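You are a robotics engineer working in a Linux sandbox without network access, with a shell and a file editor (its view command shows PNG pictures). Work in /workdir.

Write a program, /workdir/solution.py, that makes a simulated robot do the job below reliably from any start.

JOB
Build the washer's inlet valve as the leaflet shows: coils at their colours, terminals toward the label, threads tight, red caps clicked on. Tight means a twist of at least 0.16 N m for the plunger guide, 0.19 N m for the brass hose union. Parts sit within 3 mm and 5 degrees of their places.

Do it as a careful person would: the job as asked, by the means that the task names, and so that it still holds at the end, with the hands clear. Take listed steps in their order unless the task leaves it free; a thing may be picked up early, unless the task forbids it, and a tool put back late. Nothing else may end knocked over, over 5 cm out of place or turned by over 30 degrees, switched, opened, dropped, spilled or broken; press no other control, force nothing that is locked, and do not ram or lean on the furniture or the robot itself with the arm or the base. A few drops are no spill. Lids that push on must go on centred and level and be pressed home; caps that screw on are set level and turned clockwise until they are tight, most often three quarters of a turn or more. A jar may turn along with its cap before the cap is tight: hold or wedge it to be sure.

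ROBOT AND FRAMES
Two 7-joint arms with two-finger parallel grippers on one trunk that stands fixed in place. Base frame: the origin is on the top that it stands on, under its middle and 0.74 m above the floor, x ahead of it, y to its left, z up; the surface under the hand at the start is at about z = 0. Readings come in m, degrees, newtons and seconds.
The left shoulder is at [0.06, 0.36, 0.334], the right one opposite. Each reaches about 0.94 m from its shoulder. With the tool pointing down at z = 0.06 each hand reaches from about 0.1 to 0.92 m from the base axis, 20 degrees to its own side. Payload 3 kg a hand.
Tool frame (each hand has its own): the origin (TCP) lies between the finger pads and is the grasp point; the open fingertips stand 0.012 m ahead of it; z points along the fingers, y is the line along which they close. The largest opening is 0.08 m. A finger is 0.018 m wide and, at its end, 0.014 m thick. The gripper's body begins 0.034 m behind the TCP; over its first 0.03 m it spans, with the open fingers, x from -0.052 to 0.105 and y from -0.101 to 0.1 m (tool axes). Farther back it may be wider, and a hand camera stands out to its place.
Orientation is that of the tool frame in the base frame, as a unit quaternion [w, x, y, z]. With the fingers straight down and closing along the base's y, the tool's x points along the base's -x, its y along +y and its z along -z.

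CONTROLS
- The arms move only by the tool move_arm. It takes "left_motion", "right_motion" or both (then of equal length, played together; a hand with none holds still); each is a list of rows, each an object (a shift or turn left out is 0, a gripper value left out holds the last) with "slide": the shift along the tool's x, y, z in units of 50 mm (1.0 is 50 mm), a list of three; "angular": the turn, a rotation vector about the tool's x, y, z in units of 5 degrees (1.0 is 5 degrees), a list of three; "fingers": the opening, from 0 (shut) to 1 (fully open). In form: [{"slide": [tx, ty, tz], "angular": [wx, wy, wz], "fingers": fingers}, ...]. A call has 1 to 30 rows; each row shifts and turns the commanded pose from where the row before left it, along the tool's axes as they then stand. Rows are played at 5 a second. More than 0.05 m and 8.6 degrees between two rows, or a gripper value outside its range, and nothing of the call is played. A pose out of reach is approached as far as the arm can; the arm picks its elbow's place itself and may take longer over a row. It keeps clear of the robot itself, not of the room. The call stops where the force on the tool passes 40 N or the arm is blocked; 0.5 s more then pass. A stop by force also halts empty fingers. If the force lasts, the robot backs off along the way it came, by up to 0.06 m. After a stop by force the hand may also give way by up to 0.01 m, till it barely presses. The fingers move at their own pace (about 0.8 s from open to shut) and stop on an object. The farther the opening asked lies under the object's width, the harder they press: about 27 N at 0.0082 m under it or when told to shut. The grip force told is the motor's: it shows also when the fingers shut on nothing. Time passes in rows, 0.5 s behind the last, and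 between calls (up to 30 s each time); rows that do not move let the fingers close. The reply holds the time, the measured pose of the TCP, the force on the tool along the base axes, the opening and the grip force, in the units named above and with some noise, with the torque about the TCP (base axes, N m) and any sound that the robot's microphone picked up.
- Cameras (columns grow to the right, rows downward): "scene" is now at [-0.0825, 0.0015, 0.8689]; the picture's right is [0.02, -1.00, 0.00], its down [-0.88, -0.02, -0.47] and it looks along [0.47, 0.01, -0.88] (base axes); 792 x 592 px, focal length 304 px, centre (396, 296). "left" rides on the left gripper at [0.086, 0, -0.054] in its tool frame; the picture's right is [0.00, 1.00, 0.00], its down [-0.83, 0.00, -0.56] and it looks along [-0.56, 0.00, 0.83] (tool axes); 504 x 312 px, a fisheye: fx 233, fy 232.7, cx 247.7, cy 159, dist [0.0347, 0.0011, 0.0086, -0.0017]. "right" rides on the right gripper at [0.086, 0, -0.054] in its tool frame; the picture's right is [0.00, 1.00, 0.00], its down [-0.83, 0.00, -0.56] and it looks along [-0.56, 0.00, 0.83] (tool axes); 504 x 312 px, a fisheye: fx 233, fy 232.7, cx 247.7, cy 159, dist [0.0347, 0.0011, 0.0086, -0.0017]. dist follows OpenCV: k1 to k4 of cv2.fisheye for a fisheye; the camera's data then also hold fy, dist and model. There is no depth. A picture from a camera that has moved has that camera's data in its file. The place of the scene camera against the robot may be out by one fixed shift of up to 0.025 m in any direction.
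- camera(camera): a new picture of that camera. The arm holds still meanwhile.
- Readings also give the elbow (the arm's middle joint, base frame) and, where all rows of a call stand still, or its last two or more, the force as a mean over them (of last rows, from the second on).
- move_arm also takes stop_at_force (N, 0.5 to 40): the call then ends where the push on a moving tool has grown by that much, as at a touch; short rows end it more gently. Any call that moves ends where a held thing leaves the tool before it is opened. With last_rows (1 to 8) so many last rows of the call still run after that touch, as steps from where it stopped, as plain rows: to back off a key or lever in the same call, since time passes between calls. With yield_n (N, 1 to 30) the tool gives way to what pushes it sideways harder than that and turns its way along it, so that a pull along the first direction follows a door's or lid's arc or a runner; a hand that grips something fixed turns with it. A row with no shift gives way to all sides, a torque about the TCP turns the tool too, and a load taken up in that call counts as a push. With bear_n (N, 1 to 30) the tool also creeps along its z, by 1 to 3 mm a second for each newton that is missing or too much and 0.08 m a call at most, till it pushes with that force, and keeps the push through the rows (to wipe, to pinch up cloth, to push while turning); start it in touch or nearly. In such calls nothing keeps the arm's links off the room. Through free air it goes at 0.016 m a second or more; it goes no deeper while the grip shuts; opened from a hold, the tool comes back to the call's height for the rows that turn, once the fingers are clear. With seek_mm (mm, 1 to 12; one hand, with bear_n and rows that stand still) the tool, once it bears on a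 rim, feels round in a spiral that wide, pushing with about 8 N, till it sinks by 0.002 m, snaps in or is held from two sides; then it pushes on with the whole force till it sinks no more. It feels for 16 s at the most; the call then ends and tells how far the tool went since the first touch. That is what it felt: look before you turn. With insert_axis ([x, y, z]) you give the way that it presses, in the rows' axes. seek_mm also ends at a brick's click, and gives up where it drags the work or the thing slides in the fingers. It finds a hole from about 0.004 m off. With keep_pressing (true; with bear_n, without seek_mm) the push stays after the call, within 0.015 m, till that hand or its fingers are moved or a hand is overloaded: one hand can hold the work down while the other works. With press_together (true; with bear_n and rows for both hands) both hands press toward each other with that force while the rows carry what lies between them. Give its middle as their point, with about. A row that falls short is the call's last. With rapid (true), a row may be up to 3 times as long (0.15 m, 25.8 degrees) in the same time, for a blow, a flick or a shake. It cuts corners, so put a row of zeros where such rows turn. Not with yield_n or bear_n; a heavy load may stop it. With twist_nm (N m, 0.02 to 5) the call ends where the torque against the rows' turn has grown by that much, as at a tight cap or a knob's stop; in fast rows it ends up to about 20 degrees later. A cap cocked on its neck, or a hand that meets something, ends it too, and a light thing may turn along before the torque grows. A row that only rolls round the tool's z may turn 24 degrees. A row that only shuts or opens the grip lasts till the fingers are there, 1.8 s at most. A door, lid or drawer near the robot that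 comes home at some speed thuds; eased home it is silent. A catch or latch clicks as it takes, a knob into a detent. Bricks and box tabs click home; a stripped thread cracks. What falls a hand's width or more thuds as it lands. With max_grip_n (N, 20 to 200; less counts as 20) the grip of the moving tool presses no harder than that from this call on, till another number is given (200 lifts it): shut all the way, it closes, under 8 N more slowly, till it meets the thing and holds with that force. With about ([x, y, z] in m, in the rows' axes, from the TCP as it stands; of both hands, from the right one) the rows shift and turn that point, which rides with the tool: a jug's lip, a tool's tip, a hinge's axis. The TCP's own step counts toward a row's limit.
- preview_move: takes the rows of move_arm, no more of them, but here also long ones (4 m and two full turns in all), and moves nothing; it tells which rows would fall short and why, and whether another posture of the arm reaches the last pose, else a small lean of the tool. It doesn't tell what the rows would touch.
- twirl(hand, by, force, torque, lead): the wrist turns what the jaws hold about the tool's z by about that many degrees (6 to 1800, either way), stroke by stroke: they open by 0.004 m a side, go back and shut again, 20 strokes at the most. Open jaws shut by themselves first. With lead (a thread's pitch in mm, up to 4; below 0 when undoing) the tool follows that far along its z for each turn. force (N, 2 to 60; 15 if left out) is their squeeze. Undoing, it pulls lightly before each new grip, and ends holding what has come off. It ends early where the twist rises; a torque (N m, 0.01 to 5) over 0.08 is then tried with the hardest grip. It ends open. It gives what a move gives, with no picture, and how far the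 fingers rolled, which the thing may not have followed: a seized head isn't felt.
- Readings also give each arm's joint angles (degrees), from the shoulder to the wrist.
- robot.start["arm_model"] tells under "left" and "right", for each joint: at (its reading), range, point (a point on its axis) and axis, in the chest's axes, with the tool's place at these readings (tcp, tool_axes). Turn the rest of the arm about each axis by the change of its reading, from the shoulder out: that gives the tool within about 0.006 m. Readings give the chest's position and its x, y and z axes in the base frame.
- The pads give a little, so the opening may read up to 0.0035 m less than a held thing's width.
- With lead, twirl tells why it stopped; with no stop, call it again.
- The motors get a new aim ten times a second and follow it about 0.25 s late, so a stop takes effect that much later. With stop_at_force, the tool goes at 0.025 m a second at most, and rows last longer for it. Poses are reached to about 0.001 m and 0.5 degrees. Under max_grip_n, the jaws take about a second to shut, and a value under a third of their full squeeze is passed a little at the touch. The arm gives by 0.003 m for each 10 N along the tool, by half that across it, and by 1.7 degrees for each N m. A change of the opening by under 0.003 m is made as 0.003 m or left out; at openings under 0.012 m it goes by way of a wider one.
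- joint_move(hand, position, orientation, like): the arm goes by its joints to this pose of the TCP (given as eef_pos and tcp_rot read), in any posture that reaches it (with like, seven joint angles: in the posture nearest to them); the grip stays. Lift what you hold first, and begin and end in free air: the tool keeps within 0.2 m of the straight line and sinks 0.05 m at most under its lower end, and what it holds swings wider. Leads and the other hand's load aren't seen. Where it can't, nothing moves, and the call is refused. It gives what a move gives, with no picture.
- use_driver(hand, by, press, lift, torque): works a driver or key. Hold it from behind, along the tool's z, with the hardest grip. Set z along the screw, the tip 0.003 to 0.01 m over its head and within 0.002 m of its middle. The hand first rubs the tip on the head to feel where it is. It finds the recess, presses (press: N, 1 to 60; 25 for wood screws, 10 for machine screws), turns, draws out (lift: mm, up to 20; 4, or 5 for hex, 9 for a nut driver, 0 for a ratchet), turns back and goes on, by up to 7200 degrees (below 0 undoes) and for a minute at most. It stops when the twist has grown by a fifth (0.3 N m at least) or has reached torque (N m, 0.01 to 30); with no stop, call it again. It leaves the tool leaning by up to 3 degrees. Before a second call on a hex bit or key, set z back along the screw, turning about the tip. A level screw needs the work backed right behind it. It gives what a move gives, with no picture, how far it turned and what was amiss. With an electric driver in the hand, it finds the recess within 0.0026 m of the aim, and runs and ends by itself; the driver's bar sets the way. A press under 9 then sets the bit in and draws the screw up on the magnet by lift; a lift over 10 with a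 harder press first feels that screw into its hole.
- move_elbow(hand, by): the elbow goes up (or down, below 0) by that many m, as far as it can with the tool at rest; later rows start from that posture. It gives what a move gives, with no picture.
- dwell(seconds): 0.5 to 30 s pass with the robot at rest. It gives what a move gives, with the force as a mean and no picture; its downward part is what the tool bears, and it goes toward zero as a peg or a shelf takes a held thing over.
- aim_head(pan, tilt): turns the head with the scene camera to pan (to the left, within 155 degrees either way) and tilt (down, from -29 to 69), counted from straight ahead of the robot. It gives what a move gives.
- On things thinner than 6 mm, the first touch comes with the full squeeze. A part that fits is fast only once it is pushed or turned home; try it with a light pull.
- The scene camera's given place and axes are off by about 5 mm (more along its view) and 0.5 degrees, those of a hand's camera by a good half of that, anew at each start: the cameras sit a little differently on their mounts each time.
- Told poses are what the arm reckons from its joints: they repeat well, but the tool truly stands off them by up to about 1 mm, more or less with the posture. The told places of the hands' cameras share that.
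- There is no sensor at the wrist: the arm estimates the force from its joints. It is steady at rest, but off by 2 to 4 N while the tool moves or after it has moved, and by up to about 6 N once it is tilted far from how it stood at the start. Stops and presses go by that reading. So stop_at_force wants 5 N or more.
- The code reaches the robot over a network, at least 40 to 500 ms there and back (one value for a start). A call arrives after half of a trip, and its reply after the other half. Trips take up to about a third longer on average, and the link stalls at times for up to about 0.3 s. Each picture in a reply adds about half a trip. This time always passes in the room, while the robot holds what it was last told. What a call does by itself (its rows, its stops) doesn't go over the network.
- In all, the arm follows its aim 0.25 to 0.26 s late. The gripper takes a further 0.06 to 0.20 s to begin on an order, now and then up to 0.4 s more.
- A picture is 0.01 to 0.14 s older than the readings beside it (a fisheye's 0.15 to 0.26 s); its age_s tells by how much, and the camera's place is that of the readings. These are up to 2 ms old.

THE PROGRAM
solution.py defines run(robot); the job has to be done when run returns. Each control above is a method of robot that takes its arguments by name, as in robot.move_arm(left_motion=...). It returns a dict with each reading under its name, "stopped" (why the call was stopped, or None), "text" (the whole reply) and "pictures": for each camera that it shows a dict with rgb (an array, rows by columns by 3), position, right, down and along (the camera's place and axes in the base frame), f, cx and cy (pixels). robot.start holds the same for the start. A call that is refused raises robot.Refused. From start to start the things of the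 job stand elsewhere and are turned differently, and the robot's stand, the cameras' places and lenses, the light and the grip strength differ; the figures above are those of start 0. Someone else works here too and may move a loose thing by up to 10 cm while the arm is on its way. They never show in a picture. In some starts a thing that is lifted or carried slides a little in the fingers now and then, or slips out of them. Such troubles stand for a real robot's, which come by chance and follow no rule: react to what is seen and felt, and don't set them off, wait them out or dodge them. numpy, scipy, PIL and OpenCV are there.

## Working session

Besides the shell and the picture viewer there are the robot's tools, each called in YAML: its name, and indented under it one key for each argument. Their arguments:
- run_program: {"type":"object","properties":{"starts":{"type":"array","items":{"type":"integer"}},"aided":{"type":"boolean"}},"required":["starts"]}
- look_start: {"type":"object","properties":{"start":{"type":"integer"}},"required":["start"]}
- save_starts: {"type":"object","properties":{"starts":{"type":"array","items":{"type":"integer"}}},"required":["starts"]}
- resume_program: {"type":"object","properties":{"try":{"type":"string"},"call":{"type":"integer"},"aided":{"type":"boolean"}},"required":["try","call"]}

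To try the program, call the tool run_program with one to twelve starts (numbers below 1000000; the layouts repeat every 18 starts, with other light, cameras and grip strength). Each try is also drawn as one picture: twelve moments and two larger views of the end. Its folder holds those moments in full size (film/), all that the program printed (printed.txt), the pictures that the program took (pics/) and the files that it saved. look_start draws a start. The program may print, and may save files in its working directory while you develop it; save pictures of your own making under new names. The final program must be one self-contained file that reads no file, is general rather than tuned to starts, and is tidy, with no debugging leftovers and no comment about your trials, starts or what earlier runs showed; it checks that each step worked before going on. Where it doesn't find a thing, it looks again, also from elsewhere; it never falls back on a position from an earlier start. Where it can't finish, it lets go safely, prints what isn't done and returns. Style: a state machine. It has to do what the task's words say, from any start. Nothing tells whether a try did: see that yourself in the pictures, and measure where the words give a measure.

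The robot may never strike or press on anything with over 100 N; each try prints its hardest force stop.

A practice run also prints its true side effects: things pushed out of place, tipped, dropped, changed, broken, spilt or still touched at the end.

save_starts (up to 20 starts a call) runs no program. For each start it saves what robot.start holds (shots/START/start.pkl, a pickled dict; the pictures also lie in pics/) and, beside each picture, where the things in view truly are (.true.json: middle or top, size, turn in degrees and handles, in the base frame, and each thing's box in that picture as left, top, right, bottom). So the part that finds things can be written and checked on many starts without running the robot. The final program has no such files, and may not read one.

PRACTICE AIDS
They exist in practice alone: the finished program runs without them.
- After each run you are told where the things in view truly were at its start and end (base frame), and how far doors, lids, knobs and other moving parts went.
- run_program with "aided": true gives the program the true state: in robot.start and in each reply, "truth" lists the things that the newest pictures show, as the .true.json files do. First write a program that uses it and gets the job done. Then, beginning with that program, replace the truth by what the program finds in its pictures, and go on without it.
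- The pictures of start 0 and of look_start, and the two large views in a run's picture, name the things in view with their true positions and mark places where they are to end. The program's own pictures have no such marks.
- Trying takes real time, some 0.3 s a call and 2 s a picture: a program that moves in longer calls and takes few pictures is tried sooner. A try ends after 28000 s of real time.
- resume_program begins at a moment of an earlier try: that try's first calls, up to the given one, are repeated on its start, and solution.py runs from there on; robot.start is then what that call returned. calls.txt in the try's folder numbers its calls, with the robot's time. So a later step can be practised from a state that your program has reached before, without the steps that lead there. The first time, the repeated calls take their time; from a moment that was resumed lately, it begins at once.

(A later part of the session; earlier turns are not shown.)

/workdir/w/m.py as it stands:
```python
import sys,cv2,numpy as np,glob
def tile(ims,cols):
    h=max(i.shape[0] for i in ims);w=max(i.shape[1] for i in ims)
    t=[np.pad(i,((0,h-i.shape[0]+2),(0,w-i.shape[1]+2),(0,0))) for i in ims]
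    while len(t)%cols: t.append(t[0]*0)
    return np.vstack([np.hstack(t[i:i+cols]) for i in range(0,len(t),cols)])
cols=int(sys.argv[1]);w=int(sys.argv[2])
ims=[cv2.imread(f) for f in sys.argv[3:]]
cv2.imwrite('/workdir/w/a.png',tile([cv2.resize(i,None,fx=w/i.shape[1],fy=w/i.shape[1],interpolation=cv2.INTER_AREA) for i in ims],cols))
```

run_program:
  starts: [71,72,73,74,75,76]

```text
start 71: the program ran to its end; ended at 2847 s after 1130 calls; force stops 0; side effects: none; picture: runs/057_start71/film.png
truly, at the start (base frame, m): rubber diaphragm middle [0.229, 0.27, 0.011], turned 91.0 degrees; steel plunger middle [0.25, 0.204, 0.021], turned 91.0 degrees; blue coil middle [0.321, -0.301, 0.017], turned -65.0 degrees; rubber diaphragm middle [0.275, 0.27, 0.011], turned 91.0 degrees; steel plunger middle [0.3, 0.205, 0.021], turned 91.0 degrees; yellow coil middle [0.393, -0.277, 0.017], turned -79.0 degrees; rubber diaphragm middle [0.321, 0.271, 0.011], turned 91.0 degrees; steel plunger middle [0.35, 0.205, 0.021], turned 91.0 degrees; green coil middle [0.248, -0.323, 0.017], turned -69.0 degrees; clamp bar middle [0.46, 0.017, 0.017], turned -92.0 degrees; flow limiter middle [0.374, 0.271, 0.017], turned 91.0 degrees; mesh strainer middle [0.42, 0.206, 0.015], turned 91.0 degrees; plunger guide middle [0.226, -0.261, 0.033], turned 107.0 degrees; plunger guide middle [0.289, -0.242, 0.033], turned 107.0 degrees; plunger guide middle [0.352, -0.223, 0.033], turned 107.0 degrees; push cap middle [0.417, -0.203, 0.012], turned 107.0 degrees
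truly, at the end (base frame, m): blue coil middle [0.224, 0.061, 0.018], turned -131.0 degrees; yellow coil middle [0.358, 0.0, 0.076], turned -90.0 degrees; green coil middle [0.358, -0.057, 0.076], turned -90.0 degrees; clamp bar middle [0.208, -0.027, 0.003], turned -105.0 degrees; flow limiter middle [0.374, 0.272, 0.017], turned 90.0 degrees; mesh strainer middle [0.419, 0.206, 0.015], turned 90.0 degrees; plunger guide middle [0.365, -0.058, 0.071], turned 116.0 degrees; plunger guide middle [0.365, 0.0, 0.071], turned 108.0 degrees; plunger guide middle [0.365, 0.058, 0.071], turned 105.0 degrees; push cap middle [0.417, -0.203, 0.012], turned 107.0 degrees; push cap middle [0.442, -0.258, 0.012], turned 107.0 degrees; brass hose union middle [0.426, 0.272, 0.032], turned 90.0 degrees; thumb nut middle [0.323, 0.612, 0.088], turned -90.0 degrees; pump housing middle [0.311, 0.56, 0.091], turned -90.0 degrees; thumb nut middle [0.323, 0.508, 0.088], turned -90.0 degrees; red scrap tray middle [0.333, 0.73, 0.015], turned -90.0 degrees
LOCATE: the plunger guide is no longer where it was
INSERT: the part slipped out of the fingers
INSERT: the part slipped out of the fingers
SEARCH: it found no way there; nothing moved
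SEARCH: it found no way there; nothing moved
The next part is not found.
Not done: blue coil, clamp bar, red cap, red cap, flow limiter, strainer, hose union

start 72: the program ran to its end; ended at 2298 s after 1054 calls; force stops 0; side effects: none; picture: runs/057_start72/film.png
truly, at the start (base frame, m): rubber diaphragm middle [0.279, 0.278, 0.011], turned 79.0 degrees; steel plunger middle [0.286, 0.209, 0.021], turned 79.0 degrees; blue coil middle [0.334, -0.266, 0.017], turned -89.0 degrees; rubber diaphragm middle [0.325, 0.269, 0.011], turned 79.0 degrees; steel plunger middle [0.335, 0.199, 0.021], turned 79.0 degrees; yellow coil middle [0.41, -0.275, 0.017], turned -103.0 degrees; rubber diaphragm middle [0.37, 0.26, 0.011], turned 79.0 degrees; steel plunger middle [0.384, 0.189, 0.021], turned 79.0 degrees; green coil middle [0.259, -0.256, 0.017], turned -93.0 degrees; clamp bar middle [0.482, -0.001, 0.017], turned -87.0 degrees; flow limiter middle [0.422, 0.249, 0.017], turned 79.0 degrees; mesh strainer middle [0.452, 0.175, 0.015], turned 79.0 degrees; plunger guide middle [0.264, -0.191, 0.033], turned 83.0 degrees; plunger guide middle [0.33, -0.199, 0.033], turned 83.0 degrees; plunger guide middle [0.395, -0.208, 0.033], turned 83.0 degrees; push cap middle [0.462, -0.217, 0.012], turned 83.0 degrees
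truly, at the end (base frame, m): blue coil middle [0.358, 0.059, 0.076], turned -90.0 degrees; yellow coil middle [0.358, 0.0, 0.076], turned -90.0 degrees; green coil middle [0.359, -0.057, 0.076], turned -90.0 degrees; clamp bar middle [0.365, 0.001, 0.092], turned -90.0 degrees; plunger guide middle [0.365, -0.058, 0.071], turned 64.0 degrees; plunger guide middle [0.365, 0.0, 0.071], turned 97.0 degrees; plunger guide middle [0.365, 0.058, 0.071], turned 93.0 degrees; push cap middle [0.365, 0.102, 0.102], turned 83.0 degrees; push cap middle [0.365, -0.102, 0.102], turned 88.0 degrees; brass hose union middle [0.303, 0.0, 0.069], turned 66.0 degrees; thumb nut middle [0.323, 0.612, 0.088], turned -90.0 degrees; pump housing middle [0.311, 0.56, 0.091], turned -90.0 degrees; thumb nut middle [0.323, 0.508, 0.088], turned -90.0 degrees; red scrap tray middle [0.333, 0.73, 0.015], turned -90.0 degrees; drain pump leaflet middle [0.611, 0.56, 0.133], turned -90.0 degrees; new impeller middle [0.313, 0.42, 0.012], turned -70.0 degrees
INSERT: the part slipped out of the fingers
INSERT: the part slipped out of the fingers
The inlet valve is built.

start 73: the program ran to its end; ended at 1824 s after 856 calls; force stops 1, the hardest at 40 N; side effects: none; picture: runs/057_start73/film.png
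truly, at the start (base frame, m): rubber diaphragm middle [0.168, 0.263, 0.011], turned 99.0 degrees; steel plunger middle [0.199, 0.202, 0.021], turned 99.0 degrees; blue coil middle [0.27, -0.294, 0.017], turned -94.0 degrees; rubber diaphragm middle [0.214, 0.271, 0.011], turned 99.0 degrees; steel plunger middle [0.248, 0.21, 0.021], turned 99.0 degrees; yellow coil middle [0.345, -0.308, 0.017], turned -108.0 degrees; rubber diaphragm middle [0.259, 0.278, 0.011], turned 99.0 degrees; steel plunger middle [0.297, 0.218, 0.021], turned 99.0 degrees; green coil middle [0.196, -0.278, 0.017], turned -98.0 degrees; clamp bar middle [0.461, 0.012, 0.017], turned -90.0 degrees; flow limiter middle [0.311, 0.287, 0.017], turned 99.0 degrees; mesh strainer middle [0.366, 0.229, 0.015], turned 99.0 degrees; plunger guide middle [0.206, -0.213, 0.033], turned 78.0 degrees; plunger guide middle [0.271, -0.226, 0.033], turned 78.0 degrees; plunger guide middle [0.335, -0.24, 0.033], turned 78.0 degrees; push cap middle [0.402, -0.254, 0.012], turned 78.0 degrees
truly, at the end (base frame, m): blue coil middle [0.358, 0.058, 0.076], turned -90.0 degrees; yellow coil middle [0.358, 0.0, 0.076], turned -90.0 degrees; green coil middle [0.359, -0.057, 0.076], turned -90.0 degrees; clamp bar middle [0.365, 0.001, 0.092], turned -90.0 degrees; mesh strainer middle [0.302, 0.0, 0.066], turned 54.0 degrees; plunger guide middle [0.365, -0.058, 0.071], turned 34.0 degrees; plunger guide middle [0.365, 0.0, 0.071], turned 77.0 degrees; plunger guide middle [0.365, 0.058, 0.071], turned 93.0 degrees; push cap middle [0.365, 0.102, 0.102], turned 77.0 degrees; push cap middle [0.365, -0.102, 0.102], turned 79.0 degrees; brass hose union middle [0.303, 0.0, 0.069], turned 91.0 degrees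; thumb nut middle [0.323, 0.612, 0.088], turned -90.0 degrees; pump housing middle [0.311, 0.56, 0.091], turned -90.0 degrees; thumb nut middle [0.323, 0.508, 0.088], turned -90.0 degrees; red scrap tray middle [0.333, 0.73, 0.015], turned -90.0 degrees; drain pump leaflet middle [0.612, 0.56, 0.133], turned -90.0 degrees
The inlet valve is built.

start 74: the program ran to its end; ended at 3328 s after 1378 calls; force stops 0; side effects: none; picture: runs/057_start74/film.png
truly, at the start (base frame, m): rubber diaphragm middle [0.163, 0.24, 0.011], turned 88.0 degrees; blue coil middle [0.358, -0.317, 0.017], turned -69.0 degrees; rubber diaphragm middle [0.209, 0.239, 0.011], turned 88.0 degrees; yellow coil middle [0.432, -0.298, 0.017], turned -83.0 degrees; rubber diaphragm middle [0.255, 0.237, 0.011], turned 88.0 degrees; steel plunger middle [0.281, 0.171, 0.021], turned 88.0 degrees; green coil middle [0.284, -0.333, 0.017], turned -73.0 degrees; clamp bar middle [0.462, 0.004, 0.017], turned -92.0 degrees; flow limiter middle [0.308, 0.236, 0.017], turned 88.0 degrees; mesh strainer middle [0.351, 0.168, 0.015], turned 88.0 degrees; plunger guide middle [0.266, -0.27, 0.033], turned 103.0 degrees; plunger guide middle [0.33, -0.255, 0.033], turned 103.0 degrees; plunger guide middle [0.394, -0.241, 0.033], turned 103.0 degrees; push cap middle [0.461, -0.225, 0.012], turned 103.0 degrees; push cap middle [0.482, -0.282, 0.012], turned 103.0 degrees; brass hose union middle [0.36, 0.234, 0.032], turned 88.0 degrees
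truly, at the end (base frame, m): blue coil middle [0.359, 0.008, 0.076], turned -90.0 degrees; yellow coil middle [0.164, -0.068, 0.025], turned 150.0 degrees; green coil middle [0.358, -0.108, 0.076], turned -90.0 degrees; clamp bar middle [0.209, -0.016, 0.003], turned -75.0 degrees; flow limiter middle [0.308, 0.236, 0.017], turned 88.0 degrees; mesh strainer middle [0.351, 0.168, 0.015], turned 88.0 degrees; plunger guide middle [0.365, -0.108, 0.071], turned 72.0 degrees; plunger guide middle [0.365, -0.05, 0.071], turned 100.0 degrees; plunger guide middle [0.365, 0.008, 0.071], turned 101.0 degrees; push cap middle [0.461, -0.225, 0.012], turned 103.0 degrees; push cap middle [0.482, -0.282, 0.012], turned 103.0 degrees; brass hose union middle [0.36, 0.234, 0.032], turned 88.0 degrees; thumb nut middle [0.323, 0.562, 0.088], turned -90.0 degrees; pump housing middle [0.311, 0.51, 0.091], turned -90.0 degrees; thumb nut middle [0.323, 0.458, 0.088], turned -90.0 degrees; red scrap tray middle [0.333, 0.68, 0.015], turned -90.0 degrees
INSERT: the part slipped out of the fingers
The next part is not found.
Not done: yellow coil, clamp bar, red cap, red cap, flow limiter, strainer, hose union

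start 75: the program ran to its end; ended at 1879 s after 881 calls; force stops 0; side effects: none; picture: runs/057_start75/film.png
truly, at the start (base frame, m): rubber diaphragm middle [0.164, 0.201, 0.011], turned 77.0 degrees; blue coil middle [0.326, -0.355, 0.017], turned -80.0 degrees; rubber diaphragm middle [0.209, 0.191, 0.011], turned 77.0 degrees; yellow coil middle [0.402, -0.35, 0.017], turned -94.0 degrees; rubber diaphragm middle [0.254, 0.181, 0.011], turned 77.0 degrees; steel plunger middle [0.267, 0.11, 0.021], turned 77.0 degrees; green coil middle [0.25, -0.358, 0.017], turned -84.0 degrees; clamp bar middle [0.481, -0.059, 0.017], turned -101.0 degrees; flow limiter middle [0.306, 0.169, 0.017], turned 77.0 degrees; mesh strainer middle [0.335, 0.095, 0.015], turned 77.0 degrees; plunger guide middle [0.244, -0.292, 0.033], turned 92.0 degrees; plunger guide middle [0.31, -0.29, 0.033], turned 92.0 degrees; plunger guide middle [0.376, -0.287, 0.033], turned 92.0 degrees; push cap middle [0.444, -0.284, 0.012], turned 92.0 degrees; push cap middle [0.454, -0.344, 0.012], turned 92.0 degrees; brass hose union middle [0.357, 0.158, 0.032], turned 77.0 degrees
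truly, at the end (base frame, m): blue coil middle [0.358, -0.042, 0.076], turned -89.0 degrees; yellow coil middle [0.358, -0.1, 0.076], turned -90.0 degrees; green coil middle [0.359, -0.158, 0.076], turned -90.0 degrees; clamp bar middle [0.365, -0.1, 0.092], turned -90.0 degrees; mesh strainer middle [0.303, -0.1, 0.066], turned 18.0 degrees; plunger guide middle [0.365, -0.158, 0.071], turned 94.0 degrees; plunger guide middle [0.365, -0.1, 0.071], turned 91.0 degrees; plunger guide middle [0.365, -0.042, 0.071], turned 92.0 degrees; push cap middle [0.365, 0.002, 0.102], turned 92.0 degrees; push cap middle [0.365, -0.202, 0.102], turned 92.0 degrees; brass hose union middle [0.303, -0.1, 0.069], turned 77.0 degrees; thumb nut middle [0.323, 0.512, 0.088], turned -90.0 degrees; pump housing middle [0.311, 0.46, 0.091], turned -90.0 degrees; thumb nut middle [0.323, 0.408, 0.088], turned -90.0 degrees; red scrap tray middle [0.333, 0.63, 0.015], turned -90.0 degrees; drain pump leaflet middle [0.612, 0.46, 0.133], turned -90.0 degrees
INSERT: the part slipped out of the fingers
LOCATE: the clamp bar is no longer where it was
The inlet valve is built.

start 76: the program ran to its end; ended at 1825 s after 853 calls; force stops 0; side effects: none; picture: runs/057_start76/film.png
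truly, at the start (base frame, m): rubber diaphragm middle [0.22, 0.255, 0.011], turned 102.0 degrees; blue coil middle [0.255, -0.258, 0.017], turned -93.0 degrees; rubber diaphragm middle [0.265, 0.264, 0.011], turned 102.0 degrees; steel plunger middle [0.302, 0.204, 0.021], turned 102.0 degrees; yellow coil middle [0.33, -0.271, 0.017], turned -107.0 degrees; rubber diaphragm middle [0.31, 0.273, 0.011], turned 102.0 degrees; steel plunger middle [0.351, 0.214, 0.021], turned 102.0 degrees; green coil middle [0.181, -0.244, 0.017], turned -97.0 degrees; clamp bar middle [0.462, 0.003, 0.017], turned -90.0 degrees; flow limiter middle [0.362, 0.284, 0.017], turned 102.0 degrees; mesh strainer middle [0.419, 0.228, 0.015], turned 102.0 degrees; plunger guide middle [0.189, -0.179, 0.033], turned 79.0 degrees; plunger guide middle [0.254, -0.191, 0.033], turned 79.0 degrees; plunger guide middle [0.319, -0.203, 0.033], turned 79.0 degrees; push cap middle [0.386, -0.216, 0.012], turned 79.0 degrees; push cap middle [0.383, -0.276, 0.012], turned 79.0 degrees
truly, at the end (base frame, m): blue coil middle [0.359, 0.059, 0.076], turned -91.0 degrees; yellow coil middle [0.358, 0.0, 0.076], turned -91.0 degrees; green coil middle [0.358, -0.058, 0.076], turned -90.0 degrees; clamp bar middle [0.365, -0.001, 0.092], turned -90.0 degrees; plunger guide middle [0.365, -0.058, 0.071], turned 33.0 degrees; plunger guide middle [0.365, 0.0, 0.071], turned 79.0 degrees; plunger guide middle [0.365, 0.058, 0.071], turned 80.0 degrees; push cap middle [0.365, 0.102, 0.102], turned 78.0 degrees; push cap middle [0.365, -0.102, 0.102], turned 80.0 degrees; brass hose union middle [0.303, 0.0, 0.069], turned 71.0 degrees; thumb nut middle [0.323, 0.508, 0.088], turned -90.0 degrees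; drain pump leaflet middle [0.612, 0.56, 0.133], turned -90.0 degrees; new impeller middle [0.313, 0.42, 0.012], turned -70.0 degrees
The inlet valve is built.
```

```bash
cd /workdir; for s in 71 74; do echo "#### $s"; grep -n '^==\|^!!\|^search\|confirm\|terminals' runs/057_start$s/log.txt | awk '/coil/{f=1} f' | cut -c1-250 | head -32; done
```

```text
#### 71
157:== [549] yellow coil t1264 right cost 1 at [ 398.9 -276.1    4. ] lean 0>0 yaw 101>90 tilt -0>-0 aside 0 to [363.7   0.2  63. ] q3 71.80
166:== [572] blue coil t1022 left cost 34 at [ 326.  -298.1    4. ] lean 0>0 yaw -65>-90 tilt -0>-0 aside 0 to [363.6  58.2  63. ] q3 -2.30
172:!! INSERT: the part slipped out of the fingers
175:search blue coil [356.7   6.1 145.9] 0.05@[ 370. -104.  107.]/91 0.03@[364. -66. 117.]/90 0.02@[366. -98. 122.]/89 0.00@[367. -72.  81.]/90 0.00@[373. -18. 114.]/88
177:search blue coil [ 326.7 -297.6    4.1] 0.11@[ 303. -182.   18.]/92 0.09@[ 268. -194.   19.]/93 0.09@[ 314. -186.   25.]/89 0.08@[ 285. -185.   23.]/90 0.06@[ 323. -188.   38.]/89
179:search blue coil [323.7   0.2   0. ] 0.07@[ 362. -104.  123.]/90 0.05@[ 287. -114.   37.]/90 0.03@[360. -63. 118.]/90 0.03@[ 304. -118.   36.]/93 0.01@[ 324. -119.   36.]/89
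181:search blue coil [483.7   0.3   0. ] 0.04@[379. -54.  82.]/89
183:search blue coil [323.5 160.2   0. ] 0.03@[401. 192.  29.]/90 0.03@[384. 160.  24.]/91 0.02@[367.  52. 124.]/92 0.00@[429. 190.  28.]/90 0.00@[337. 191.  29.]/87
185:search blue coil [ 323.8 -159.8    0. ] 0.53@[ 298. -159.   18.]/90 0.29@[ 300. -172.   18.]/90 0.10@[ 309. -161.   17.]/88 0.10@[ 328. -176.   25.]/92 0.10@[ 289. -172.   19.]/83
186:   confirm 0.45@[ 297.8 -159.4   18.4]/91 0.07@[ 292.5 -156.6   12.7]/1 0.44@[ 297.8 -159.5   18.6]/91 0.23@[ 297.2 -159.4   20.8]/89 0.21@[ 298.  -156.5   20.4]/88
187:   terminals 1 0.01 0.93
188:== [662] green coil t1552 left cost 138 at [ 253.2 -320.1    4. ] lean 0>0 yaw 21>0 tilt 12>12 aside 0 to [169.7  60.    0. ] q3 123.20
197:== [685] green coil t1613 left cost 21 at [169.5  60.    0. ] lean 0>0 yaw -90>-90 tilt -0>-0 aside 0 to [363.7 -57.8  63. ] q3 66.90
206:== [708] blue coil t1653 left cost 296 at [ 311.9 -162.9   18.7] lean 91>19 yaw 13>30 tilt -10>62 aside 0 to [150.4  76.8   5.8] q3 20.70
215:search blue coil [143.5  79.7  18.1] 0.41@[137.  76.  13.]/0 0.31@[143.  65.  13.]/0 0.25@[146.  74.  13.]/0 0.10@[131.  65.  13.]/2 0.08@[155.  62.  24.]/91
216:   confirm 0.53@[137.3  75.9  13.3]/0 0.53@[137.3  75.9  13.3]/0 0.11@[133.   73.4  18.5]/90 0.44@[137.6  76.2  13.9]/4 0.44@[137.6  76.2  14. ]/4
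217:   terminals 0 0 0
218:== [749] blue coil t1762 left cost 138 at [140.6  70.3   0.3] lean 0>0 yaw -60>-60 tilt 32>32 aside 0 to [166.6  54.7   0. ] q3 -26.40
225:== [768] blue coil t1802 left cost 30 at [166.8  54.3   0. ] lean 0>0 yaw -150>-90 tilt -0>-0 aside 0 to [363.6  58.2  63. ] q3 -17.30
231:!! INSERT: the part slipped out of the fingers
234:search blue coil [255.1  55.6 112.7] 0.06@[255.  38.  24.]/91 0.04@[202.  77.  23.]/95 0.04@[213.  67.  24.]/91 0.04@[248.  83.  24.]/92 0.02@[267.  67.  36.]/90
236:search blue coil [166.7  54.9   0.5] 0.04@[240.  23.  19.]/91 0.04@[267.  52.  30.]/91 0.04@[259.  39.  17.]/89 0.04@[207.  81.  17.]/89 0.03@[255.  81.  24.]/91
238:search blue coil [323.7   0.2   0. ] 0.05@[252.  64.  25.]/89 0.05@[267.  76.  29.]/90 0.00@[352.   4. 113.]/92 0.00@[358.   0. 124.]/90 0.00@[251.  34.  22.]/92
240:search blue coil [163.7  -0.    0. ] 0.09@[251.  64.  18.]/90 0.07@[256.  75.  15.]/2 0.06@[207.  78.  15.]/90 0.05@[244.  26.  26.]/90 0.03@[211.  66.  24.]/86
242:search blue coil [323.5 160.2   0. ] 0.09@[239.  86.  22.]/91 0.04@[266.  57.  30.]/88 0.04@[263.  59.  19.]/87 0.01@[267.  68.  37.]/89 0.00@[427. 191.  30.]/92
244:search blue coil [163.5 160.    0. ] 0.05@[250.  84.  16.]/90 0.05@[201.  74.  17.]/87 0.05@[212.  64.  24.]/90 0.04@[279. 184.  28.]/90 0.04@[202.  93.  17.]/90
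246:search blue coil [ 323.8 -159.8    0. ] 0.00@[345. -72. 102.]/2 0.00@[336. -62.  97.]/90 0.00@[ 362. -102.  123.]/89
248:search blue coil [ 163.8 -160.     0. ]
250:search blue coil [483.7   0.3   0. ] 0.02@[373.  46.  81.]/91 0.01@[380.  12. 107.]/91 0.01@[372.   3. 107.]/91 0.01@[365.  16. 114.]/90 0.01@[366.   8. 112.]/1
252:search blue coil [483.5 160.3   0. ] 0.00@[384. 186.  18.]/2 0.00@[406. 185.  28.]/92 0.00@[381. 172.  32.]/91 0.00@[422. 181.  18.]/5 0.00@[444. 189.  22.]/92
254:search blue coil [323.3 320.2   0. ] 0.04@[335. 222.  28.]/93 0.03@[295. 227.  29.]/90 0.00@[249. 227.  27.]/93 0.00@[309. 215.  29.]/92 0.00@[263. 222.  29.]/90
256:search blue coil [163.3 320.    0. ] 0.02@[189. 204.  30.]/91 0.02@[203. 207.  20.]/91 0.01@[251. 240.  28.]/90 0.00@[214. 216.  28.]/88 0.00@[240. 227.  28.]/92
#### 74
141:== [502] blue coil t1070 left cost 1 at [ 363.9 -314.7    4. ] lean 0>0 yaw -69>-90 tilt -0>-0 aside 0 to [364.7   8.3  63. ] q3 46.40
151:== [525] yellow coil t1105 left cost 12 at [ 437.9 -297.7    4. ] lean 0>0 yaw -83>-90 tilt -0>-0 aside 0 to [364.5 -49.7  63. ] q3 56.90
157:!! INSERT: the part slipped out of the fingers
160:search yellow coil [373.5 -76.6 144.6] 0.10@[294. -52.  69.]/93 0.08@[306. -45.  76.]/89 0.02@[320. -47.  55.]/93 0.00@[306. -57.  76.]/90 0.00@[346. -50.  61.]/89
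162:search yellow coil [ 437.4 -297.4    5.1] 0.09@[ 513. -209.   26.]/93 0.07@[ 524. -218.   19.]/90 0.06@[ 491. -193.   23.]/1 0.05@[ 476. -188.   38.]/88 0.03@[ 496. -194.   12.]/2
164:search yellow coil [324.5 -49.5   0. ] 0.07@[318. -33.  31.]/89 0.05@[375. -54.  87.]/89 0.04@[367. -45. 112.]/91 0.04@[372. -52. 123.]/90 0.00@[347. -55.  62.]/89
166:search yellow coil [484.5 -50.2   0. ] 0.27@[ 512. -168.   19.]/90 0.25@[ 523. -162.   20.]/91 0.10@[ 521. -136.   25.]/88 0.09@[ 543. -141.   19.]/89 0.03@[ 540. -155.   24.]/93
167:   confirm 0.30@[ 512.1 -167.9   19.2]/90 0.09@[ 516.4 -172.6   13.2]/2 0.30@[ 512.1 -167.9   19.3]/90 0.18@[ 510.6 -166.4   22.2]/89 0.17@[ 510.4 -166.8   22.2]/87
168:   terminals 1 1.00 1.00
169:   confirm 0.12@[ 524.1 -163.6   20.7]/93 0.07@[ 521.  -166.7   13.3]/1 0.14@[ 522.3 -165.5   18.1]/91 0.13@[ 525.7 -164.2   21.2]/85 0.13@[ 525.9 -162.6   23. ]/88
170:   terminals 1 0.02 0.04
171:== [600] green coil t1280 left cost 43 at [ 289.8 -331.7    4. ] lean 0>0 yaw -73>-90 tilt -0>-0 aside 0 to [ 364.2 -107.7   63. ] q3 55.90
180:== [623] yellow coil t617 right cost 272 at [ 526.6 -167.5   19.4] lean 90>15 yaw 28>30 tilt -20>55 aside 0 to [ 329.4 -313.     8.8] q3 -4.60
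189:search yellow coil [ 324.1 -308.3   21.3] 0.62@[ 325. -322.   18.]/1 0.28@[ 319. -310.   18.]/1 0.23@[ 317. -319.   18.]/1 0.15@[ 343. -349.   27.]/89 0.09@[ 331. -310.   17.]/7
190:   confirm 0.58@[ 325.7 -321.5   17.5]/0 0.58@[ 325.7 -321.5   17.5]/0 0.10@[ 321.8 -324.2   21.7]/91 0.53@[ 325.6 -321.2   17.5]/1 0.53@[ 325.6 -321.1   17.5]/1
191:   terminals 2 1.00 0.00
192:== [666] yellow coil t1444 right cost 1130 at [ 322.5 -315.9   30.4] lean 180>105 yaw 120>90 tilt -28>47 aside 0 to [ 204.  -154.4   24.1] q3 -132.40
202:search yellow coil [ 203.6 -168.8   27. ] 0.28@[ 204. -160.   25.]/90 0.11@[ 216. -160.   18.]/90 0.09@[ 189. -160.   17.]/88 0.07@[ 209. -172.   19.]/91 0.06@[ 235. -149.   19.]/91
203:   confirm 0.25@[ 203.4 -159.7   24.7]/91 0.07@[ 203.1 -154.8   13.8]/2 0.20@[ 203.3 -161.1   24.7]/90 0.22@[ 203.3 -158.5   24.9]/99 0.26@[ 203.5 -159.5   24.9]/84
204:   terminals 3 0.99 0.02
206:search yellow coil [ 163.8 -208.8    0. ] 0.21@[ 210. -160.   19.]/91 0.17@[ 197. -160.   19.]/89 0.10@[ 197. -173.   17.]/89 0.06@[ 210. -172.   18.]/88 0.04@[ 232. -147.   12.]/4
207:   confirm 0.21@[ 210.3 -160.2   18.9]/91 0.06@[ 209.7 -162.9   12.7]/2 0.21@[ 210.4 -160.2   19. ]/91 0.18@[ 211.6 -160.    21.3]/90 0.18@[ 211.9 -160.    21.6]/88
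208:   terminals 2 0.00 0.00
209:   confirm 0.23@[ 197.3 -160.4   18.2]/89 0.08@[ 202.4 -162.8   13.9]/1 0.27@[ 197.5 -159.6   17.7]/91 0.20@[ 200.3 -158.7   20.2]/97 0.21@[ 199.1 -159.9   19.2]/93
210:   terminals 0 0 0
212:search yellow coil [164.5 -48.8   0. ] 0.34@[ 209. -161.   19.]/91 0.14@[ 196. -161.   18.]/91 0.05@[ 200. -151.   16.]/89 0.04@[ 166. -166.   18.]/90 0.03@[ 244. -133.   18.]/90
213:   confirm 0.22@[ 210.  -160.3   18.7]/90 0.06@[ 204.8 -163.3   14.3]/2 0.28@[ 204.5 -161.8   25. ]/89 0.20@[ 207.2 -158.8   26.4]/82 0.18@[ 211.5 -159.9   21.3]/87
214:   terminals 3 0.36 0.06
216:search yellow coil [ 323.8 -209.5    0. ] 0.22@[ 217. -168.   26.]/88 0.12@[ 223. -173.   25.]/87 0.05@[ 238. -150.   19.]/87 0.02@[ 227. -157.   26.]/87 0.00@[ 251. -198.   25.]/88
217:   confirm 0.03@[ 222.  -167.4   25. ]/89 0.05@[ 210.7 -165.7   12.4]/1 0.09@[ 214.1 -162.6   25.1]/91 0.10@[ 211.1 -161.3   26.8]/91 0.05@[ 212.8 -163.5   18. ]/23
218:   terminals 3 0.39 0.90
220:search yellow coil [324.5 -49.5   0. ] 0.05@[332. -69.  30.]/90 0.02@[291. -43.  77.]/88 0.01@[346. -98. 107.]/89 0.00@[333. -62.  56.]/90 0.00@[325. -48.  56.]/91
```

```bash
cd /workdir; ls runs/057_start74/dbg_*confirm* | wc -l; F=$(ls runs/057_start74/dbg_*confirm*); python3 w/m.py 6 260 $(echo $F | tr ' ' '\n' | sed -n '1,3p;7,12p;19,21p') runs/057_start71/film/$(ls runs/057_start71/film | tail -1); grep -n '^==\|^!!\|^search\|confirm\|terminals' runs/057_start74/log.txt | awk -F: '$1>220' | awk '{m=0; for(i=1;i<=NF;i++) if($i ~ /^0\.[2-9][0-9]@/) m=1} m||/==|!!|terminals/' | cut -c1-200 | head -24; ls runs/057_start74/pics | grep png | tr '\n' ' ' | sed 's/.png//g;s/_left/L/g;s/_right/R/g'; ls runs/057_start74/st_* runs/057_start71/st_* | sed 's/.*start//;s/.pkl//;s/.st_/:/' | tr '\n' ' '
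```

```text
51
255:search yellow coil [ 203.6 -168.8   27. ] 0.22@[ 203. -159.   25.]/87 0.11@[ 192. -161.   18.]/89 0.09@[ 217. -159.   20.]/91 0.08@[ 208. -172.   19.]/91 0.07@[ 234. -153.   25.]/93
256:   confirm 0.25@[ 203.6 -160.2   24.9]/89 0.08@[ 202.4 -157.3   13.1]/0 0.22@[ 204.3 -162.8   24.9]/88 0.20@[ 203.4 -159.1   25.9]/98 0.17@[ 203.4 -158.5   27.7]/76
257:   terminals 3 0.00 1.00
259:search yellow coil [ 163.8 -208.8    0. ] 0.33@[ 204. -160.   24.]/89 0.10@[ 192. -162.   18.]/90 0.07@[ 216. -163.   19.]/89 0.07@[ 205. -173.   13.]/5 0.06@[ 160. -159.   18.]/90
260:   confirm 0.21@[ 203.4 -159.6   24.4]/90 0.06@[ 201.8 -158.9   13.3]/1 0.25@[ 203.7 -162.2   24. ]/90 0.16@[ 205.5 -159.    25.4]/83 0.16@[ 205.7 -159.2   27. ]/98
261:   terminals 3 0.89 0.05
263:search yellow coil [164.5 -48.8   0. ] 0.24@[ 210. -161.   19.]/91 0.14@[ 197. -161.   19.]/89 0.08@[ 184. -164.   19.]/89 0.05@[ 176. -137.   19.]/90 0.03@[ 230. -148.   23.]/91
264:   confirm 0.20@[ 210.7 -160.2   19.5]/91 0.06@[ 205.1 -163.6   13.1]/1 0.32@[ 204.5 -161.7   24.9]/89 0.24@[ 202.9 -159.8   27. ]/80 0.17@[ 211.9 -159.6   22.6]/84
265:   terminals 3 0.64 0.03
266:== [969] yellow coil t2239 right cost 1072 at [ 203.5 -148.7   18.6] lean 91>91 yaw 95>60 tilt 32>32 aside 0 to [171.3 -57.2  18.7] q3 -21.80
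275:search yellow coil [164.5 -67.9  25.1] 0.23@[164. -68.  25.]/91 0.11@[175. -74.  18.]/91 0.09@[151. -63.  16.]/89 0.07@[162. -81.  19.]/91 0.06@[173. -61.  18.]/89
276:   confirm 0.21@[164.2 -68.5  25.2]/91 0.06@[166.4 -64.4  13. ]/3 0.28@[164.3 -68.4  25. ]/89 0.20@[166.2 -67.4  27.2]/102 0.25@[166.2 -67.4  27.1]/78
277:   terminals 3 0.04 1.00
279:search yellow coil [164.5 -48.8   0. ] 0.23@[164. -69.  26.]/89 0.11@[155. -77.  18.]/92 0.10@[175. -75.  18.]/92 0.08@[154. -63.  20.]/89 0.07@[178. -45.  26.]/94
280:   confirm 0.23@[164.  -68.8  25.1]/89 0.07@[164.9 -67.4  14.5]/2 0.20@[163.7 -69.1  24.7]/90 0.19@[166.8 -68.6  27.2]/99 0.22@[166.1 -67.5  28. ]/77
281:   terminals 3 0.01 1.00
309:search yellow coil [485.9 269.8   0. ] 0.24@[378. 217.  29.]/90 0.12@[385. 228.  22.]/91 0.07@[370. 258.  28.]/92 0.03@[382. 256.  23.]/90 0.00@[383. 239.  30.]/90
311:   terminals 3 0.09 0.17
313:search yellow coil [164.5 -67.9  25.1] 0.40@[164. -68.  25.]/88 0.15@[174. -75.  18.]/93 0.13@[153. -63.  17.]/87 0.08@[158. -79.  15.]/3 0.06@[191. -86.  26.]/94
314:   confirm 0.26@[164.3 -68.5  25.2]/89 0.06@[166.2 -64.7  12.7]/0 0.26@[164.2 -68.5  25.1]/89 0.11@[167.  -68.8  27.4]/98 0.12@[167.  -68.7  27.7]/98
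315:   terminals 3 0.02 1.00
318:   confirm 0.18@[164.  -68.4  25.5]/91 0.06@[166.3 -64.   12. ]/0 0.19@[163.5 -69.   24.7]/90 0.22@[164.8 -67.   25.9]/80 0.14@[166.7 -68.8  27.7]/83
319:   terminals 3 0.77 0.00
331:   terminals 3 0.30 0.19
000L 000R 000_scene 001_scene 010R 014R 017R 021R 024R 030R 034R 038R 043R 046R 050R 055R 058R 062R 068R 073R 076R 080R 091R 095R 098R 1000R 1003R 1007R 1011R 1014R 1017R 1021R 1025R 1028R 102R 1032R 1035R 1040R 1044R 1047R 1050R 1059R 1063R 1066R 1070R 1074R 1078R 1081R 1085R 1088R 1091R 1095R 1099R 1102R 1106R 1109R 110R 1113R 1116R 1119R 1122R 1126R 1129R 1132R 1136R 1139R 1142R 1145R 1148R 1152R 1155R 1158R 1162R 1166R 1169R 1173R 1176R 1179R 1184R 1188R 1191R 1194R 1197R 1200R 1203R 1206R 1209R 1212R 1216R 1219R 121L 1225R 1228R 1231R 1236R 1239R 1242R 1245R 1249R 124L 1252R 1255R 1259R 1262R 1265R 1269R 1274R 1277R 1281R 1284R 1287R 128L 1291R 1295R 1299R 1302R 1305R 1308R 1312R 1315R 1318R 131L 1323R 1326R 1329R 1333R 1336R 1339R 1342R 1345R 1348R 134L 1351R 1354R 1359R 1362R 1365R 1368R 1371R 1374R 1377R 1380R 1383R 1387R 1392R 1395R 1398R 1401R 1404R 1408R 1412R 1415R 1418R 141L 1422R 1425R 1429R 1432R 1435R 1440R 1444R 1447R 145L 148L 152L 159L 166L 170L 173L 177L 184L 198R 202R 205R 209R 216R 222R 226R 229R 232R 240R 245R 250R 253R 256R 264R 269R 273R 276R 281R 289R 359R 369L 373L 376L 379L 388L 459L 464L 468L 471L 475L 480L 485L 554L 560L 564L 567L 570L 578L 583L 587L 590L 598L 602L 606L 609L 612L 615L 618L 621L 626L 629L 632L 636L 639L 642L 645L 649L 652L 656L 661L 665L 668L 671L 679L 689R 693R 696R 699R 707R 711R 714R 718R 721R 724R 729R 733R 736R 739R 747R 750R 755R 758R 762R 765R 768R 772R 776R 780R 783R 787R 791R 795R 798R 801R 805R 808R 812R 816R 819R 823R 827R 830R 833R 837R 840R 843R 848R 851R 855R 858R 861R 864R 868R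 871R 875R 879R 882R 886R 889R 892R 895R 898R 901R 904R 907R 910R 913R 916R 919R 923R 926R 929R 933R 949R 952R 955R 959R 962R 965R 968R 971R 974R 978R 982R 986R 990R 993R 996R 71:1008 71:1019 71:1029 71:1039 71:1048 71:1058 71:1067 71:1077 71:1088 71:1098 71:1109 71:1116 71:112 71:1126 71:156 71:179 71:207 71:229 71:252 71:304 71:321 71:331 71:337 71:363 71:388 71:435 71:452 71:48 71:480 71:532 71:549 71:572 71:591 71:593 71:604 71:614 71:624 71:634 71:643 71:662 71:67 71:685 71:708 71:728 71:749 71:768 71:782 71:784 71:795 71:805 71:815 71:825 71:834 71:843 71:853 71:863 71:873 71:883 71:892 71:90 71:902 71:912 71:921 71:933 71:940 71:950 71:960 71:971 71:980 71:999 74:1011 74:1032 74:1042 74:1051 74:1061 74:1071 74:1080 74:1090 74:1100 74:1110 74:1122 74:1131 74:1140 74:1150 74:1161 74:1182 74:1203 74:1224 74:1234 74:1244 74:1254 74:1264 74:1282 74:1293 74:1302 74:1311 74:1322 74:1331 74:134 74:1342 74:1352 74:1362 74:1374 74:157 74:186 74:208 74:230 74:254 74:300 74:317 74:344 74:394 74:411 74:436 74:485 74:49 74:502 74:525 74:539 74:541 74:552 74:561 74:571 74:600 74:623 74:646 74:666 74:68 74:685 74:706 74:738 74:758 74:779 74:789 74:799 74:809 74:820 74:829 74:838 74:847 74:856 74:866 74:888 74:898 74:90 74:907 74:928 74:949 74:969 74:988 
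```

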